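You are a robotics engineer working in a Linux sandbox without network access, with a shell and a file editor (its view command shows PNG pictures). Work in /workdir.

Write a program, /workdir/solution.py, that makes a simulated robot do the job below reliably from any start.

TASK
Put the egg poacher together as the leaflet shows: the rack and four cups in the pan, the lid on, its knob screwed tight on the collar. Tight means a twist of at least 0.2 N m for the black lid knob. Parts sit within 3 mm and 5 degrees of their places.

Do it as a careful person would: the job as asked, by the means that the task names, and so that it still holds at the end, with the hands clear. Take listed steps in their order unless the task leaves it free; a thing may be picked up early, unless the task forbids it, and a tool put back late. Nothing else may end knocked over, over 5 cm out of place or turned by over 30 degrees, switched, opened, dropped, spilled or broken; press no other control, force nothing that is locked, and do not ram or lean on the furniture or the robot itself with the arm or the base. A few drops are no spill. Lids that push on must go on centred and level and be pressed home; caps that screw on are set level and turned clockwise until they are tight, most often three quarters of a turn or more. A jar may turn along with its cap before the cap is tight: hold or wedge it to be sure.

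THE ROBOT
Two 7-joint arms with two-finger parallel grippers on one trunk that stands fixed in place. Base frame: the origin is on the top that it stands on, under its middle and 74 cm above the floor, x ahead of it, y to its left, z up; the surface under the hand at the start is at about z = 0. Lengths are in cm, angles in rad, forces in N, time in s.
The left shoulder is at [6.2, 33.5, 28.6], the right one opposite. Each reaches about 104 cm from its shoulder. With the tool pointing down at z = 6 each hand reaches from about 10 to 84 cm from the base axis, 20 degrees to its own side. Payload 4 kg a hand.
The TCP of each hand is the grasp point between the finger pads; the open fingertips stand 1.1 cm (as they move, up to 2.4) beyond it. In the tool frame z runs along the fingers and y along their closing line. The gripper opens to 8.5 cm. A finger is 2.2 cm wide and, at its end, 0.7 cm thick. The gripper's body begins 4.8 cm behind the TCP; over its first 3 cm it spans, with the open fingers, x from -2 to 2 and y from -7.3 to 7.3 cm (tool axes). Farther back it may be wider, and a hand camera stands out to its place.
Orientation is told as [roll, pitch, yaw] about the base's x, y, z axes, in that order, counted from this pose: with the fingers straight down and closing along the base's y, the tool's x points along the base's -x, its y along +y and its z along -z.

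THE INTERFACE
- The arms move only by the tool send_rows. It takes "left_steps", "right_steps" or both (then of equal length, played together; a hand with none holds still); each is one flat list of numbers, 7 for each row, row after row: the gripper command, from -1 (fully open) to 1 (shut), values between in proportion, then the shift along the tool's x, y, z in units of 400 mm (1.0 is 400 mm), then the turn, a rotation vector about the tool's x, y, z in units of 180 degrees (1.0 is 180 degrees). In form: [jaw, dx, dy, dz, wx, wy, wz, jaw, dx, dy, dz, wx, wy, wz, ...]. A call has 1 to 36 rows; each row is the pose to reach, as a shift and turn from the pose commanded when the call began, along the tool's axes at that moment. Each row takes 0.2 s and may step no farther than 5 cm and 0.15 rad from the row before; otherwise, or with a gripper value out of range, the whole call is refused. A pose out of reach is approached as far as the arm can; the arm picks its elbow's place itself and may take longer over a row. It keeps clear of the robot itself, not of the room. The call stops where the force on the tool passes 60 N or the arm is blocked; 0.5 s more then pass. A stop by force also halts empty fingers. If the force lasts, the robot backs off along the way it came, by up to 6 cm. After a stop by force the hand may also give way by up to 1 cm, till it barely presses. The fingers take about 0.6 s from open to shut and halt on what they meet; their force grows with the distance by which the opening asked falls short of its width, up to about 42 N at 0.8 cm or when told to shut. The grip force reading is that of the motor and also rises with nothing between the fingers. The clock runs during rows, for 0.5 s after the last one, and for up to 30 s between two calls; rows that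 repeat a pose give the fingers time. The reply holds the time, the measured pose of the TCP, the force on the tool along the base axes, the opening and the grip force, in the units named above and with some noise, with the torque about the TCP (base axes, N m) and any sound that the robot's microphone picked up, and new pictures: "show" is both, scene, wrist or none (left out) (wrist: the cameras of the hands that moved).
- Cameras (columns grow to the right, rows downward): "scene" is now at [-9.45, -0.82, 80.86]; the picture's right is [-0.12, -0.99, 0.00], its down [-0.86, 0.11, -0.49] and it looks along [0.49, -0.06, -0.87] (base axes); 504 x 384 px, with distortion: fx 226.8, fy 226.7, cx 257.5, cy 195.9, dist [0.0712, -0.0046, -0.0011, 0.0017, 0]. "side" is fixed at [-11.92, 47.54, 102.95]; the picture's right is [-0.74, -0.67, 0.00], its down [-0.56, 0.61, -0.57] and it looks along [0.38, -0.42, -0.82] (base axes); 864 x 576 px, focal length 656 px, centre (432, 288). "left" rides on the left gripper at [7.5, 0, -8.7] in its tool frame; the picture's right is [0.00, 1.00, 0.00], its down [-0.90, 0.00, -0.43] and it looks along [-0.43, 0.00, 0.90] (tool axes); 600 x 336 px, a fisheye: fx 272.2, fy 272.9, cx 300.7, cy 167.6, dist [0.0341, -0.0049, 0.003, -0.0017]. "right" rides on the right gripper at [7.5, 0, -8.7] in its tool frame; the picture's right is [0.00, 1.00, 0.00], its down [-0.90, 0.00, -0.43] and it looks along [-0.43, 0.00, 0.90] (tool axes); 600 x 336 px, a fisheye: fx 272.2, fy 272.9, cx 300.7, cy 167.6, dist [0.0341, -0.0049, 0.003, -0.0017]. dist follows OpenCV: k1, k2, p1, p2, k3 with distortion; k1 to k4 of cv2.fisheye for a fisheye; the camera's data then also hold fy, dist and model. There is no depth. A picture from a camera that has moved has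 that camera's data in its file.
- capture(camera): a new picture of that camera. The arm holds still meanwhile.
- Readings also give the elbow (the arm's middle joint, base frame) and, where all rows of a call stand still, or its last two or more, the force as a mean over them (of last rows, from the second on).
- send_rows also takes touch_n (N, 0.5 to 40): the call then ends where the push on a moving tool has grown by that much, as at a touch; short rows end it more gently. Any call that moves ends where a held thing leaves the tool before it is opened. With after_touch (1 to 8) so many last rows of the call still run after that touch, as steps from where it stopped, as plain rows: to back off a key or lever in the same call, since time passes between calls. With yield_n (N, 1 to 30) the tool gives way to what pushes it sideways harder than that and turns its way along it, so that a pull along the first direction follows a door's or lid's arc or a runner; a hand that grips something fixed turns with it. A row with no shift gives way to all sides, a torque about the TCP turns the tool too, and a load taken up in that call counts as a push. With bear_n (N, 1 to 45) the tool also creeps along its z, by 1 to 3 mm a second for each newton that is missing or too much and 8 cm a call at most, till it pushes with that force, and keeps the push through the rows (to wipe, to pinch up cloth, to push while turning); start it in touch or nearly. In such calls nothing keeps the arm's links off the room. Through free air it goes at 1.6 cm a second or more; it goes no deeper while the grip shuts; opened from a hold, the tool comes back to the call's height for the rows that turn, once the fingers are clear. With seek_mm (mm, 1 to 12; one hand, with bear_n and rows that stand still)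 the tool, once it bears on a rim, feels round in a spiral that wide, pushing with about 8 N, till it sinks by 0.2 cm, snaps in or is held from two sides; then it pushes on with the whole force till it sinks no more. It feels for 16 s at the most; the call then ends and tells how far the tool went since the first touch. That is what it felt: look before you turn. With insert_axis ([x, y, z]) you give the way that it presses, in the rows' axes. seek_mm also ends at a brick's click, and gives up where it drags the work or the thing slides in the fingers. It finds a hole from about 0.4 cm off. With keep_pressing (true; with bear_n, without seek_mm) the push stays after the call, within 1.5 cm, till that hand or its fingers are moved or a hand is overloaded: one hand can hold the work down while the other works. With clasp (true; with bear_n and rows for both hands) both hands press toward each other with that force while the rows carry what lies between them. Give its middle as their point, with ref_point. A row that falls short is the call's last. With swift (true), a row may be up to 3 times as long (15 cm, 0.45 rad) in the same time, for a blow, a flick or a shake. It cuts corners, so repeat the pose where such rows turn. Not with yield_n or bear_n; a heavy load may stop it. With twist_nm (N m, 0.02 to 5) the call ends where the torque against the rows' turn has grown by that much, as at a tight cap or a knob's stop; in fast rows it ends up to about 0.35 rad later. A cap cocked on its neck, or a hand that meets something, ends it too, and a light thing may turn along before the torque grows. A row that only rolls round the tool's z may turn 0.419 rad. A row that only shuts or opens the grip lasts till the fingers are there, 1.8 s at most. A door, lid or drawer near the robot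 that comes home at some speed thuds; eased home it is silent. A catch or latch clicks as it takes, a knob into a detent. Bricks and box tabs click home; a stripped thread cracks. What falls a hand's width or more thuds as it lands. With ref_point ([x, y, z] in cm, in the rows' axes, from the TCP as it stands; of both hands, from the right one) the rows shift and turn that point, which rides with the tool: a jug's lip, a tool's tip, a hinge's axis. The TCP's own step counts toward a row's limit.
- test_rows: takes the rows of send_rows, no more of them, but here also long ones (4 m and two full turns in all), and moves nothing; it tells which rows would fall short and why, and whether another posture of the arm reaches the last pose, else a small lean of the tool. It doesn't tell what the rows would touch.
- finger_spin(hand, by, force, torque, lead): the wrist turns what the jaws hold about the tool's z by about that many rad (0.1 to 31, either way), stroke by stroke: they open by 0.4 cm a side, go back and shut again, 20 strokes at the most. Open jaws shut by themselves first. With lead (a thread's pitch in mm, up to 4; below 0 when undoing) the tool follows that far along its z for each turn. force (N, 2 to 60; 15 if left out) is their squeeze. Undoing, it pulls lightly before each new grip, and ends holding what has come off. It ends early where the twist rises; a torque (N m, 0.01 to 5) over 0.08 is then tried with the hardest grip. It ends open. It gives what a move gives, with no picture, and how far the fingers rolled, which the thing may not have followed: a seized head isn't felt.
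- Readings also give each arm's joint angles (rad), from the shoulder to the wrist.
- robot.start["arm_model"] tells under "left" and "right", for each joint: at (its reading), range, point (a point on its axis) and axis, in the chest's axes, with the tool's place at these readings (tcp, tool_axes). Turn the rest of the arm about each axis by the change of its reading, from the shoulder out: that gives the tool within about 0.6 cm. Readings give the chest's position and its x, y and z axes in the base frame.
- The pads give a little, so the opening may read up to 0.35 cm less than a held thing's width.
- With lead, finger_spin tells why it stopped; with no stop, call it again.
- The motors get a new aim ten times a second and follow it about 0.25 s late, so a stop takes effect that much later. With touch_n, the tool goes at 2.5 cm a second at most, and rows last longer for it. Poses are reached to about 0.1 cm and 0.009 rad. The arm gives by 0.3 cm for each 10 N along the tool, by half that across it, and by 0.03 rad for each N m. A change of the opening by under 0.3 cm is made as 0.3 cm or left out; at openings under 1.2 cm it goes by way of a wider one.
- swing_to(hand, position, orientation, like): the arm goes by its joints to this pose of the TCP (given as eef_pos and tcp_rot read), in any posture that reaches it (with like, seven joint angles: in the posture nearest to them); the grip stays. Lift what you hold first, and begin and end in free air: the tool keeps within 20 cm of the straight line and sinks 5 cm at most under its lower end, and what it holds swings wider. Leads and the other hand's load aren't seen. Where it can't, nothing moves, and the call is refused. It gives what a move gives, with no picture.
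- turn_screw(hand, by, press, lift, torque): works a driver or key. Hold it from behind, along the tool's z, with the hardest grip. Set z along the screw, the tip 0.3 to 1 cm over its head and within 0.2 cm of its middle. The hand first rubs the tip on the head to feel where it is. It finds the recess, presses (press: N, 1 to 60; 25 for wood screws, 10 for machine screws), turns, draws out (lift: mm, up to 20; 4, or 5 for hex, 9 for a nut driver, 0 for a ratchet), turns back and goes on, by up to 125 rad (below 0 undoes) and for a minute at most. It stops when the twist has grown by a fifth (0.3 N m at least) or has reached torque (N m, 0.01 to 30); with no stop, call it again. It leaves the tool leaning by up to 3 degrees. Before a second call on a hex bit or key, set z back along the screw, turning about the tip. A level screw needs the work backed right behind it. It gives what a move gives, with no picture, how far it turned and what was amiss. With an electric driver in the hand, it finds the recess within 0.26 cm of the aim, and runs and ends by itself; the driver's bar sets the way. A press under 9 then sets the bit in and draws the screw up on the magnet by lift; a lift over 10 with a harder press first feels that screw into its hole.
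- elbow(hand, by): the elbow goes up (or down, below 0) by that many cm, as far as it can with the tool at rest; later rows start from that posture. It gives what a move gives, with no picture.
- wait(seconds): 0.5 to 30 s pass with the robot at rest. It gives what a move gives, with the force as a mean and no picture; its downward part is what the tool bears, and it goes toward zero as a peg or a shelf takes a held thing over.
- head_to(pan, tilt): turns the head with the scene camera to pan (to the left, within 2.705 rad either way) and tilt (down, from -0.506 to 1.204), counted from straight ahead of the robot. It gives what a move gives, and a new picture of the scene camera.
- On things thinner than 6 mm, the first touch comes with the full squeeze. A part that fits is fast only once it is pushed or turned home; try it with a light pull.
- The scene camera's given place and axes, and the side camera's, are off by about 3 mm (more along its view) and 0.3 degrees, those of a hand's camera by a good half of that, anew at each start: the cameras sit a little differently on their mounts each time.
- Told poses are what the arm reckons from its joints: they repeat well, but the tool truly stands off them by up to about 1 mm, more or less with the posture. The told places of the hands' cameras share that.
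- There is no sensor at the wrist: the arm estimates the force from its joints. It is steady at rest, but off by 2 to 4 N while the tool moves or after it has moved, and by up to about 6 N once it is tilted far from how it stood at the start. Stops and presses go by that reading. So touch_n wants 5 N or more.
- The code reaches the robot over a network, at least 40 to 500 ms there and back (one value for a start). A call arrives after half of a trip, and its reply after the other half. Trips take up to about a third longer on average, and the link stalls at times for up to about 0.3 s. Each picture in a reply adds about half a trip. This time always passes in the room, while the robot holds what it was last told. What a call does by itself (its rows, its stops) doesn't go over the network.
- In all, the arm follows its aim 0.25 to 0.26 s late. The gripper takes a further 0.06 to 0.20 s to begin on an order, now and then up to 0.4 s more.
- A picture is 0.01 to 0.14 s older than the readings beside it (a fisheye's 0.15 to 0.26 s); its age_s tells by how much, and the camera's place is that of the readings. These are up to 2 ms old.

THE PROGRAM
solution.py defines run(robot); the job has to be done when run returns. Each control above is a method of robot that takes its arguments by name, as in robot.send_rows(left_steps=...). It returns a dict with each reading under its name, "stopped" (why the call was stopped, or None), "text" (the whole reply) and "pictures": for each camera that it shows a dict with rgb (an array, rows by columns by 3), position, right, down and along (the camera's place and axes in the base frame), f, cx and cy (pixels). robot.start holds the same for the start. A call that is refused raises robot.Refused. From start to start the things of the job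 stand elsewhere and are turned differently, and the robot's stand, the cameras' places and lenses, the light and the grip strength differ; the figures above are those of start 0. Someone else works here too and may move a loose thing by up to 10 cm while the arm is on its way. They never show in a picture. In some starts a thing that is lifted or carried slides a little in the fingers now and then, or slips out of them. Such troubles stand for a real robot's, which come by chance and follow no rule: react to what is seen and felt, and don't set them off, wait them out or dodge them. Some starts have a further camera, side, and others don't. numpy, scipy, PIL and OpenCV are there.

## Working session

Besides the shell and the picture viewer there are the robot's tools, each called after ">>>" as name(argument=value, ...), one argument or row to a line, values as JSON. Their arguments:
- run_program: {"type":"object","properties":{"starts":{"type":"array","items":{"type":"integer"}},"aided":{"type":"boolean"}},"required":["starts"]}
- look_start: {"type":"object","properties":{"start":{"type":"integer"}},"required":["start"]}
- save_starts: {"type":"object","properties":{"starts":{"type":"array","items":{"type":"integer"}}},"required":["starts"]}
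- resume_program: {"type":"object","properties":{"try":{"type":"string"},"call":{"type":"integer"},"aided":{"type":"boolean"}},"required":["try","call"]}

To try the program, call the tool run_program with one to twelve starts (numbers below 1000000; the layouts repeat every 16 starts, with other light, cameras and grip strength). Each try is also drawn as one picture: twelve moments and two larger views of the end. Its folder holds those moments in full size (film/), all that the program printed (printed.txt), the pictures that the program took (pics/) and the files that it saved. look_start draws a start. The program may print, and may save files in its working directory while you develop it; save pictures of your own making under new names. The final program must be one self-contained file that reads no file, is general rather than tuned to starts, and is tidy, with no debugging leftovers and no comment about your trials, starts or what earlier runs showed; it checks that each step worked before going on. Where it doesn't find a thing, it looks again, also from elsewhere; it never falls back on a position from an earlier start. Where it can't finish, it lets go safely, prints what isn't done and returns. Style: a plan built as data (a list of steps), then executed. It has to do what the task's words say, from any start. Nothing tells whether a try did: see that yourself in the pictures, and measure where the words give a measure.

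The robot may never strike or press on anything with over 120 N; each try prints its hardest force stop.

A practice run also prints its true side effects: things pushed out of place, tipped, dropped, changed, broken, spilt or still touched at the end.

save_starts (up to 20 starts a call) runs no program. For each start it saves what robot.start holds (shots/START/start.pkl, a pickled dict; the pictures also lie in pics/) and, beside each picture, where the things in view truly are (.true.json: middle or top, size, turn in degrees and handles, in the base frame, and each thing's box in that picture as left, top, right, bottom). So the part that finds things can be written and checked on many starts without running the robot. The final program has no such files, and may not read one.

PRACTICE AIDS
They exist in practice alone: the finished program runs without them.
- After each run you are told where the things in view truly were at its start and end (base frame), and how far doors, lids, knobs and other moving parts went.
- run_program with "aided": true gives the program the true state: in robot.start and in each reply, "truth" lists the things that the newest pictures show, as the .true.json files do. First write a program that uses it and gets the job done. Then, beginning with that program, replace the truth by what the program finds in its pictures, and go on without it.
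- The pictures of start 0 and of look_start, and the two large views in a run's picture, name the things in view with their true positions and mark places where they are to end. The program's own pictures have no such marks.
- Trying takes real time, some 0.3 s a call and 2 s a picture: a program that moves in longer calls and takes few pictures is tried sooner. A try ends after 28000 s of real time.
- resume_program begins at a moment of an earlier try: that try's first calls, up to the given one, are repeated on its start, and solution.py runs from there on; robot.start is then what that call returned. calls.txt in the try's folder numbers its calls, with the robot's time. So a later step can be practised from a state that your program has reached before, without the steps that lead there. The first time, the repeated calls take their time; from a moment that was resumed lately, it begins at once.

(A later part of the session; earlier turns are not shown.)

```bash
cd /workdir; cat src/i_job.py; cat dev/w_log.py dev/w_drop.py dev/story.py
```

```text
# ---------------------------------------------------------------- the job

TOUCH = 6.0
SEATED = 0.48
STROKE = 3.4
STOP_TWIST = 0.45
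TIGHT = 0.2
HOLD_DOWN = 15.0


class Job(Crew):
    """The handling of the parts. Its steps are survey, add, check, tighten and withdraw."""

    # ------------------------------------------------------------ taking and setting down

    def onto_seats(self, load):
        """The free seats for a load and their costs. Those that only one arm reaches are filled first."""
        kind, base = load.part.kind, self.layout.base_for(load.part.kind)
        targets = base.pose @ self.layout.free_seats(kind)
        costs = -0.08 * np.max([apart(targets.at, hand.arm.shoulder) for hand in self.hands], axis=0)
        if base.kind.name == "pan":
            costs += 5 * dot((targets @ load.grasp).axes[..., 0], heading(base.pose.yaw)) ** 2
        return targets, costs

    def onto_mat(self, load):
        """Poses on bare places of the mat and their costs. A toppled part is turned as far upright as may be."""
        part, axes = load.part, spin(around(12))
        spots = self.layout.free_spots(part, [hand.arm.shoulder for hand in self.hands])
        if not len(spots):
            raise Setback(f"there is no room to set the {part.kind.name} down")
        spots = spots[[0, *np.flatnonzero(apart(spots, spots[0]) > 12)[:1]]]
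        if part.pose.tilt > 0.7:
            yaw, lean = np.array(list(product(around(12), (-1.0, -0.87, -0.7, -0.4, 0.4, 0.7, 0.9, 1.02, 1.13)))).T
            axes = np.vstack([axes, tool_axes(yaw, lean) @ load.grasp.axes.T])
        place, way = np.indices((len(spots), len(axes))).reshape(2, -1)
        targets = self.layout.resting(part, spots[place], axes[way])
        return targets, 2 * place + 8 * targets.tilt

    def set_down_ways(self, hand, load, targets, costs):
        """Ways to bring a load to one of these poses."""
        seated = [load.part, *(self.layout.assembled() if targets.at[0, 2] > 1 else ())]
        rise = self.layout.clear_height(targets.at[0]) - targets.at[0, 2]
        return self.ways(hand, self.space(hand, load.balls(), seated), targets @ load.grasp, rise, costs)

    def pick_ways(self, hand, part, grip, attempt):
        """Ways to take a part with this grip. A stray part is taken where the fingers have the most room."""
        grasps = part.grasps(grip)
        if not grasps:
            return []
        grasps, balls = Pose.stack(grasps), hand_balls(grip.opening)
        goals = part.pose @ grasps
        crowding = np.maximum(PART_GAP - clearance(moved(balls, goals), self.layout.posts([part])), 0)
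        costs = 3.5 * np.hypot(np.pi - goals.tilt, np.pi - grasps.tilt) + 6 * max(attempt, 1) * crowding
        costs += self.switch_cost(hand) + np.random.default_rng(attempt).uniform(0, min(attempt / 2, 2), len(costs))
        space = self.space(hand, balls, self.layout.parts if part.state == STRAY else [part])
        ways = self.ways(hand, space, goals, self.layout.clear_height(part.pose.at) - part.pose.at[2], costs)
        return [replace(way, load=Load(part, grip, grasps[way.index])) for way in ways]

    def choose(self, part, grips, attempt, onto):
        """Ways to take a part so that it can then be brought to one of the targets that `onto` gives."""
        for hand, grip in product(self.hands, grips):
            onward = {}
            for way in self.pick_ways(hand, part, grip, attempt):
                if way.index not in onward:
                    if sum(map(bool, onward.values())) >= 8 or len(onward) >= 30:
                        break
                    onward[way.index] = self.set_down_ways(hand, way.load, *onto(way.load))
                if onward[way.index]:
                    way.cost += min(last.cost + 0.35 * (np.abs(last.posture - way.posture).max()
                                                        - np.abs(last.posture - hand.posture).max())
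                                    for last in onward[way.index])
                    yield way

    def take(self, ways):
        """Picks a part up, with a last look from just above it."""
        way = self.go(ways)
        hand, part, grip, goal = way.hand, way.load.part, way.load.grip, way.load.part.pose @ way.load.grasp
        hand.jaws(grip.opening)
        along_pads = unit(UP - goal.axes[2, 1] * goal.axes[:, 1])
        above = part.posts()[:, 2].max() - bottom(moved(hand.balls(), goal)) + 2.5
        hand.line(goal.shifted(above * along_pads))
        if part.state == LOOSE and self.layout.track(part, self.view(hand.side)) > 1.2:
            raise Setback(f"the {part.kind.name} has been moved")
        goal, part.state = part.pose @ way.load.grasp, STRAY
        hand.line(goal.shifted((above - 1) * along_pads))
        if hand.line(goal, stride=0.5, touch_n=TOUCH + 2) and hand.pose.at[2] > goal.at[2] + 0.3:
            raise Setback(f"the fingers met something above the {part.kind.name}")
        hand.jaws(grip.squeeze)
        if not hand.holds(grip):
            raise Setback(f"the fingers did not close on the {part.kind.name}")
        hand.load, part.state = Load(part, grip, part.pose.inverse() @ hand.pose), HELD
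        hand.line(hand.pose.shifted(2 * UP), stride=0.7)
        return hand

    def gauge(self, hand):
        """Measures how the load sits in the fingers, and gives the view that this was read from."""
        view, part = self.view(hand.side), hand.load.part
        guesses = (part.pose.shifted(slide * hand.pose.axes[:, 0]) for slide in (0.0, -0.8, 0.8, -1.6, 1.6))
        fits = (fit_free(view, part.kind.looks, guess, hand.pose.axes, through_load=True) for guess in guesses)
        found = next(fits)
        if found.support < 0.7:
            found = best_of([found, *fits])
        if found.support > 0.5:
            part.pose, hand.load.grasp = found.pose, found.pose.inverse() @ hand.pose
        return view

    def lower(self, hand, target):
        """Lowers the load onto its target till it touches, and tells how far above the target it rests."""
        goal = target @ hand.load.grasp
        hand.line(Pose(np.array([*goal.at[:2], hand.pose.at[2]]), goal.axes))
        self.rig.rest()
        hand.line(goal.shifted(-0.7 * UP), stride=0.25, touch_n=TOUCH)
        return hand.pose.at[2] - goal.at[2]

    def let_go(self, hand):
        load, hand.load = hand.load, None
        load.part.state = STRAY
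        hand.jaws(load.grip.release)
        hand.line(hand.pose.shifted(2.5 * UP), stride=0.8)
        self.rise(hand)

    def set_aside(self, hand, upright=True):
        """Sets the load down on a bare place of the mat. Unless it is surely upright, it counts as stray."""
        part = hand.load.part
        targets, costs = self.onto_mat(hand.load)
        target = targets[self.go(self.set_down_ways(hand, hand.load, targets, costs)).index]
        hand.line((target @ hand.load.grasp).shifted(2.5 * UP), stride=0.5, touch_n=TOUCH + 4)
        short = self.lower(hand, target)
        self.let_go(hand)
        if upright and target.tilt < 0.1 and abs(short) < SEATED:
            part.pose, part.state = part.pose.level(0.0), LOOSE

    def find(self, kind, attempt):
        """A part of this kind, freshly seen. Stray ones come first, then those that lie in the open."""
        if kind in self.layout.lacking():
            self.search()
        for part in self.layout.known(kind, STRAY):
            self.hunt(part, attempt)
            return part
        feet = self.robot_balls()[self.robot_balls()[:, 2] < 3]
        loose = sorted(self.layout.known(kind, LOOSE), key=lambda part: -apart(feet, part.pose.at).min())
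        if not loose:
            raise Setback(f"no {kind.name} is in sight")
        part = loose[attempt // 3 % len(loose)]
        self.inspect(part, attempt)
        return part

    def fetch(self, kind, attempt):
        """Takes a part of this kind, first standing it in the open if no hand can take it as its seat needs."""
        for again in range(5):
            part = self.find(kind, attempt + again)
            upright = part.state == LOOSE
            ways = list(self.choose(part, [kind.grip], attempt, self.onto_seats)) if upright else []
            if ways:
                hand = self.take(ways)
                self.gauge(hand)
                return hand
            on_poacher = apart(part.pose.at, self.layout.landmark().pose.at) < KINDS["pan"].radius + kind.radius + 1
            self.set_aside(self.take(self.choose(part, kind.rough_grips, attempt, self.onto_mat)), upright)
            if on_poacher:
                self.inspect(self.layout.landmark(), attempt)
        raise Setback(f"no hand can bring the {kind.name} to its seat")

    def seat(self, hand):
        """Sets the load into its place, after a look at it and at what it goes onto."""
        part = hand.load.part
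        base, seats = self.layout.base_for(part.kind), self.layout.free_seats(part.kind)
        seat = seats[self.go(self.set_down_ways(hand, hand.load, *self.onto_seats(hand.load))).index]
        above = max(member.posts()[:, 2].max() for member in self.layout.assembled()) + 0.9
        hand.line((base.pose @ seat).level(above) @ hand.load.grasp)
        if self.layout.track(self.layout.landmark(), self.gauge(hand)) > 1.5:
            raise Setback("the pan has been moved")
        short = self.lower(hand, base.pose @ seat)
        if short > SEATED and part.kind.onto == "lid":
            hand.rows(2, bear_n=8, seek_mm=4, insert_axis=(hand.pose.axes.T @ -UP).tolist())
            short = self.lower(hand, part.pose.level((base.pose @ seat).at[2]))
        if abs(short) > SEATED:
            raise Setback(f"the {part.kind.name} came to rest {short:+.1f} cm off its seat's height")
        self.let_go(hand)
        self.layout.confirm(part, base.pose @ seat, self.view(hand.side))

    # ------------------------------------------------------------ screwing

    def sweep(self, hand, posture):
        """The postures that a stroke about this one goes through."""
        q, tool, postures = np.array([posture, posture]), hand.arm.forward(posture[None])[0][0], [posture]
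        for angle in np.linspace(0, STROKE / 2, 5)[1:]:
            q = hand.arm.follow(q, Pose(tool.at, spin(np.array([angle, -angle])) @ tool.axes))[0]
            postures += list(q)
        return np.array(postures)

    def steadying_poses(self):
        """Poses in which slanting fingers rest on the glass near the lid's rim, and the cost of each."""
        side, slant = np.array(list(product(around(24), (0.0, -0.4, 0.4, -0.8, 0.8)))).T
        axes = tool_axes(side + slant + np.pi, np.full(len(side), -np.pi / 4))
        corner = self.layout.landmark().pose.at + 8.5 * heading(side) + 3.5 * UP
        return Pose(corner - PAD_HALF * axes[..., 0] - tip_reach(1.5) * axes[..., 2], axes), 1.5 * np.abs(slant)

    def share_out(self, at):
        """Chooses how one hand turns the knob from this place, and the ways for the other to steady the lid."""
        options, rise = [], HEADROOM + 2
        rests, costs = self.steadying_poses()
        goals = Pose(np.tile(at, (24, 1)), tool_axes(around(24)))
        for hand in self.hands:
            space = self.space(hand, hand_balls(KNOB_GRIP.opening), self.layout.assembled())
            ways = [way for way in self.ways(hand, space, goals, rise, np.zeros(24)) if abs(way.posture[6]) < 0.6]
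            for way in ways[:6]:
                swept = self.sweep(hand, hand.arm.follow(way.posture[None], goals[way.index])[0][0])
                if hand.arm.within(swept).all() and space.slack(swept).min() > 0:
                    helper = self.other(hand)
                    beside = self.space(helper, hand_balls(1.5), self.layout.assembled(), np.vstack([swept, way.posture]))
                    helps = self.ways(helper, beside, rests, rise, costs)
                    if helps:
                        options.append((way.cost + helps[0].cost, way, helps))
        if not options:
            raise Setback("the arms cannot turn the knob and hold the lid")
        return min(options, key=lambda option: option[0])[1:]

    def steady(self, helps):
        """Rests one hand on the lid; gives that hand and its upward force reading in free air."""
        way = self.go(helps)
        hand, rest = way.hand, self.steadying_poses()[0][way.index]
        hand.jaws(1.5)
        hand.line(rest.shifted(1.5 * UP))
        self.rig.rest()
        free = hand.reading("wrist_force")[2]
        if not hand.line(rest.shifted(-UP), stride=0.25, touch_n=TOUCH) or abs(hand.pose.at[2] - rest.at[2]) > 0.8:
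            raise Setback("the helping hand did not come to rest on the lid")
        return hand, free

    def press(self, hand, free):
        """Holds lid and pan down. Any stop of a move takes this push away, so it is renewed as needed."""
        for _ in range(5):
            short = HOLD_DOWN - (hand.reading("wrist_force")[2] - free)
            if short < 3:
                return
            hand.rows(3, hand.pose.axes.T @ (-min(short / 18, 0.6) * UP))
        raise Setback("the helping hand gets no hold on the lid")

    def twist(self, hand):
        self.rig.rest()
        return hand.reading("moment")[2]

    def turn_knob(self, hand, helper, free):
        """Turns stroke by stroke. The knob is tight when it stops a second stroke too and bears a firm twist."""
        middle, idle, stops = hand.pose, [], 0
        for _ in range(14):
            self.press(helper, free)
            hand.roll(-STROKE / 2 - middle.turn_to(hand.pose) @ middle.axes[:, 2], 0.4)
            hand.jaws(0.0)
            if not hand.holds(KNOB_GRIP):
                raise Setback("the fingers did not close on the knob")
            idle.append(self.twist(hand))
            stops = stops + 1 if hand.roll(STROKE, 0.15, twist_nm=STOP_TWIST) else 0
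            borne = []
            if stops > 1:
                self.press(helper, free)
                for _ in range(4):
                    hand.roll(0.04, 0.03)
                    borne.append(self.twist(hand))
            hand.jaws(KNOB_GRIP.release)
            idle.append(self.twist(hand))
            if borne and np.mean(borne[1:]) - np.mean(idle) > TIGHT:
                return
            if stops > 4:
                break
        raise Setback("the knob did not get tight")

    # ------------------------------------------------------------ the steps

    def survey(self, attempt):
        """Makes out the room, the pan and the parts."""
        if attempt:
            self.rig.call("head_to", pan=0.3 * np.sin(2.4 * attempt), tilt=1.0)
        self.layout = Layout(find_room([self.view(camera) for camera in self.rig.cameras]))
        self.search()
        if KINDS["pan"] in self.layout.lacking():
            raise Setback("the pan is not in sight")
        self.inspect(self.layout.landmark(), attempt)

    def add(self, attempt, name, count=1):
        """Brings parts of this kind into their places till so many sit there."""
        kind = KINDS[name]
        for hand in self.hands:
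            if hand.load and (hand.load.grip is not kind.grip or attempt % 3 == 0):
                self.set_aside(hand)
                self.inspect(self.layout.landmark(), attempt)
        while len(self.layout.known(kind, PLACED)) < count:
            self.seat(next((hand for hand in self.hands if hand.load), None) or self.fetch(kind, attempt))

    def check(self, attempt, name):
        """Sees to it that the parts of this kind all still sit in their places."""
        kind = KINDS[name]
        self.add(attempt, name, kind.count)
        view = self.inspect(self.layout.landmark(), attempt)
        for part in self.layout.known(kind):
            self.layout.confirm(part, part.pose, view)

    def tighten(self, attempt):
        lid = self.layout.landmark()
        if attempt:
            self.inspect(lid, attempt)
        hold = (KINDS["knob"].seats[0].at[2] + 0.3 + tip_reach(KNOB_GRIP.width)) * UP
        way, helps = self.share_out(lid.pose.at + hold)
        helper, free = self.steady(helps)
        self.press(helper, free)
        hand = self.go([way], alone=False).hand
        hand.jaws(KNOB_GRIP.opening)
        if self.layout.track(lid, self.view(hand.side)) > 1.5:
            raise Setback("the pan has been moved")
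        goal = Pose(lid.pose.at + hold, tool_axes(around(24)[way.index]))
        hand.line(goal.shifted(2.5 * UP))
        if hand.line(goal, stride=0.5, touch_n=TOUCH + 2) and hand.pose.at[2] > goal.at[2] + 0.3:
            raise Setback("the fingers met something above the knob")
        self.turn_knob(hand, helper, free)
        self.rise(hand)
        self.rise(helper)

    def withdraw(self, attempt):
        """Sets down whatever is still held and parks the arms."""
        for hand in self.hands:
            if hand.load:
                self.set_aside(hand)
        if self.layout:
            self.park_both()

    def recover(self):
        """Frees the hands from whatever they touch, keeping hold of a load."""
        for hand in self.hands:
            if not hand.load and hand.reading("grasp_force") > 3:
                hand.jaws(hand.width + 1.2)
            if self.layout:
                self.rise(hand)



# ======== dev wrapper: logging
import pickle, time as _time
REC = []
LOG = open("log.txt", "w")
def log(*a):
    print(*a, file=LOG, flush=True)
np.set_printoptions(precision=2, suppress=True, linewidth=200)
_call = Rig.call
def call(self, control, **a):
    try:
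        r = _call(self, control, **a)
    except Setback as e:
        log("REFUSED", control, str(e)[:300], a.get("like") and (np.array(a["like"]), np.array(self.state[a["hand"] + "_joint angles"]))); raise
    self.n = getattr(self, "n", 0) + 1
    side = a.get("hand") or next((k[:-6] for k in a if k.endswith("_steps")), None)
    if side:
        self.side = side
        g = {k: v for k, v in a.items() if k in ("touch_n", "twist_nm")}
        extra = np.abs(np.array(a["like"]) - r[side + "_joint angles"]).max().round(2) if "like" in a else len(a[side + "_steps"]) // 7
        log(self.n, r["time_s"], control[:5], side[0], extra, g or "", r[side + "_eef_pos"], r[side + "_tcp_rot"], "w", r[side + "_gripper_width"], r[side + "_grasp_force"],
            "F", r[side + "_wrist_force"], "Mz", r[side + "_moment"][2], (r["stopped"] or "")[:90], {k: v for k, v in r.items() if "sound" in k or "hear" in k} or "")
    elif control == "wait" and getattr(self, "side", None) and getattr(self, "screwing", 0):
        log(self.n, "   rest Mz", r[self.side + "_moment"][2], "F", r["left_wrist_force"], r["right_wrist_force"])
    if control == "capture":
        self.truth = r.get("truth")
        self.keep(a["camera"], r["pictures"][a["camera"]])
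    return r
def keep(self, cam, p):
    J = self.job
    REC.append(dict(n=getattr(self, "n", 0), cam=cam, pic={**p, "rgb": cv2.imencode(".png", np.asarray(p["rgb"]))[1]}, truth=self.truth, tags=[],
                    state={k: v for k, v in self.state.items() if k not in ("pictures", "text", "truth")},
                    loads={h.side: (h.load.part.kind.name, h.load.grasp.at, h.load.grasp.axes) for h in J.hands if h.load}))
Rig.call, Rig.keep = call, keep
_init = Job.__init__
def init(self, robot):
    _init(self, robot); self.rig.job = self; self.rig.truth = robot.start.get("truth")
    for cam, p in robot.start["pictures"].items(): self.rig.keep(cam, p)
Job.__init__ = init
_carry = carry_out
def carry_out(job, step):
    log("=====", step.what, job.rig.state["time_s"])
    job.rig.screwing = "screw" in step.what
    return _carry(job, step)
_sinit = Setback.__init__
def sinit(self, *a):
    _sinit(self, *a); log("!!!!! SETBACK", *a)
Setback.__init__ = sinit
_run = run
def run(robot):
    t0 = _time.time()
    try:
        _run(robot)
    finally:
        pickle.dump(REC, open("rec.pkl", "wb")); print("real s", round(_time.time() - t0), "sim", REC[-1]["state"]["time_s"])
def true_of(rig, kind, near):
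    T = [t for t in rig.truth or () if t["name"].split()[-1] == kind.name and ("poach" in t["name"] or " lid " in t["name"])]
    if not T: return None
    t = min(T, key=lambda t: apart(t["centre"], near.at))
    period = {"pan": np.pi, "rack": np.pi / 2, "cup": 2 * np.pi}.get(kind.name)
    yaw = near.yaw + (wrap(np.radians(t["yaw"]) - near.yaw, period) if period else 0)
    p = Pose(np.array([*t["centre"][:2], t["centre"][2] - kind.top / 2]), spin(yaw)); p.t = t
    return p


# ======== dev wrapper: forced drops
_seat = Job.seat
def seat(self, hand):
    if not hasattr(self, "drops"):
        rng = self.rng = np.random.default_rng(int(1e3 * abs(sum(self.rig.robot.start["left_eef_pos"]) + sum(self.rig.robot.start["pictures"]["scene"]["position"]))) + SEED)
        self.drops = DROPS(rng); log("DROPS", self.drops)
    part, rng = hand.load.part, self.rng
    how = self.drops.pop((part.kind.name, len(self.layout.known(part.kind, PLACED))), None)
    if how:
        if how == "tumble":
            spots = self.layout.free_spots(part, [h.arm.shoulder for h in self.hands])[:12]
            i, yaw = np.indices((len(spots), 12)).reshape(2, -1)
            goals = Pose(spots[i] + 18 * UP, tool_axes(around(12)[yaw], np.full(len(i), 1.75))); down = 9.5
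        elif how == "beside":
            yaw = around(24); pan = self.layout.landmark().pose.at * [1, 1, 0]
            at = pan + 13.8 * heading(yaw) + 18 * UP
            goals = Pose.stack([Pose(a, ax) for a, y in zip(at, yaw) for ax in tool_axes(np.array([y, y + np.pi]), np.array([1.2, -1.2])) if dot(ax[:, 2], heading(y)) < 0] +
                               [Pose(a, ax) for a, y in zip(at, yaw) for ax in tool_axes(np.array([y + 1.2, y - 1.2]), np.array([1.2, 1.2])) if dot(ax[:, 2], heading(y)) < 0]); down = 9
        else:
            reach = {"rack": (2, 8), "lid": (2, 9), "cup": (0, 9.5), "collar": (2, 8), "knob": (2, 7)}[part.kind.name]
            at = self.layout.landmark().pose.at * [1, 1, 0] + rng.uniform(*reach) * heading(rng.uniform(0, 7))
            goals = Pose(np.tile(at + self.layout.clear_height(at) * UP, (24, 1)), spin(around(24))) @ hand.load.grasp; down = 0
        self.go(self.ways(hand, self.space(hand, hand.load.balls(), [part]), goals, 0.0, np.zeros(len(goals.at))))
        if down: hand.line(hand.pose.shifted(-down * UP))
        log("    DROPPING", part.kind.name, how, part.pose.at)
        hand.jaws(hand.load.grip.opening)
    _seat(self, hand)
Job.seat = seat
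SEED = 0
def DROPS(rng):
    d = {("cup", int(rng.integers(0, 2))): "tumble", ("cup", int(rng.integers(2, 4))): "over", ("knob", 0): "beside", ("collar", 0): "tumble"}
    for k in ("rack", "lid"):
        if rng.random() < 0.4: d[k, 0] = "over"
    return d
PLAN.pop()
import sys,re
# compact story of a run: setbacks, drops, locates, rough takes
for d in sys.argv[1:]:
    print('##',d); out=[]
    for l in open(d+'/log.txt'):
        l=re.sub(r'(?<=\[) +| +(?= )','',l.strip())
        if l.startswith('====='): out.append('='+re.sub(r'===== (set|put|see) (the )?| into.*?(?= \d)| on( the.*?)?(?= \d)','',l)[:40])
        elif re.match('!!!|DROPP|locate|REFUSED',l): out.append(l.replace('!!!!! SETBACK','!!')[:150])
        elif l.startswith('took') and (float(l.split()[-1])>0.12 or l.split()[3] in('0.75','6.65')): out.append(l)
        elif l.startswith('lowered') and (float(l.split()[-3])>0.05 or abs(float(l.split()[-1]))>.48): out.append(l)
    print('\n'.join(o for i,o in enumerate(out) if not(o[0]=='=' and i+1<len(out) and out[i+1][0]=='=')))
```

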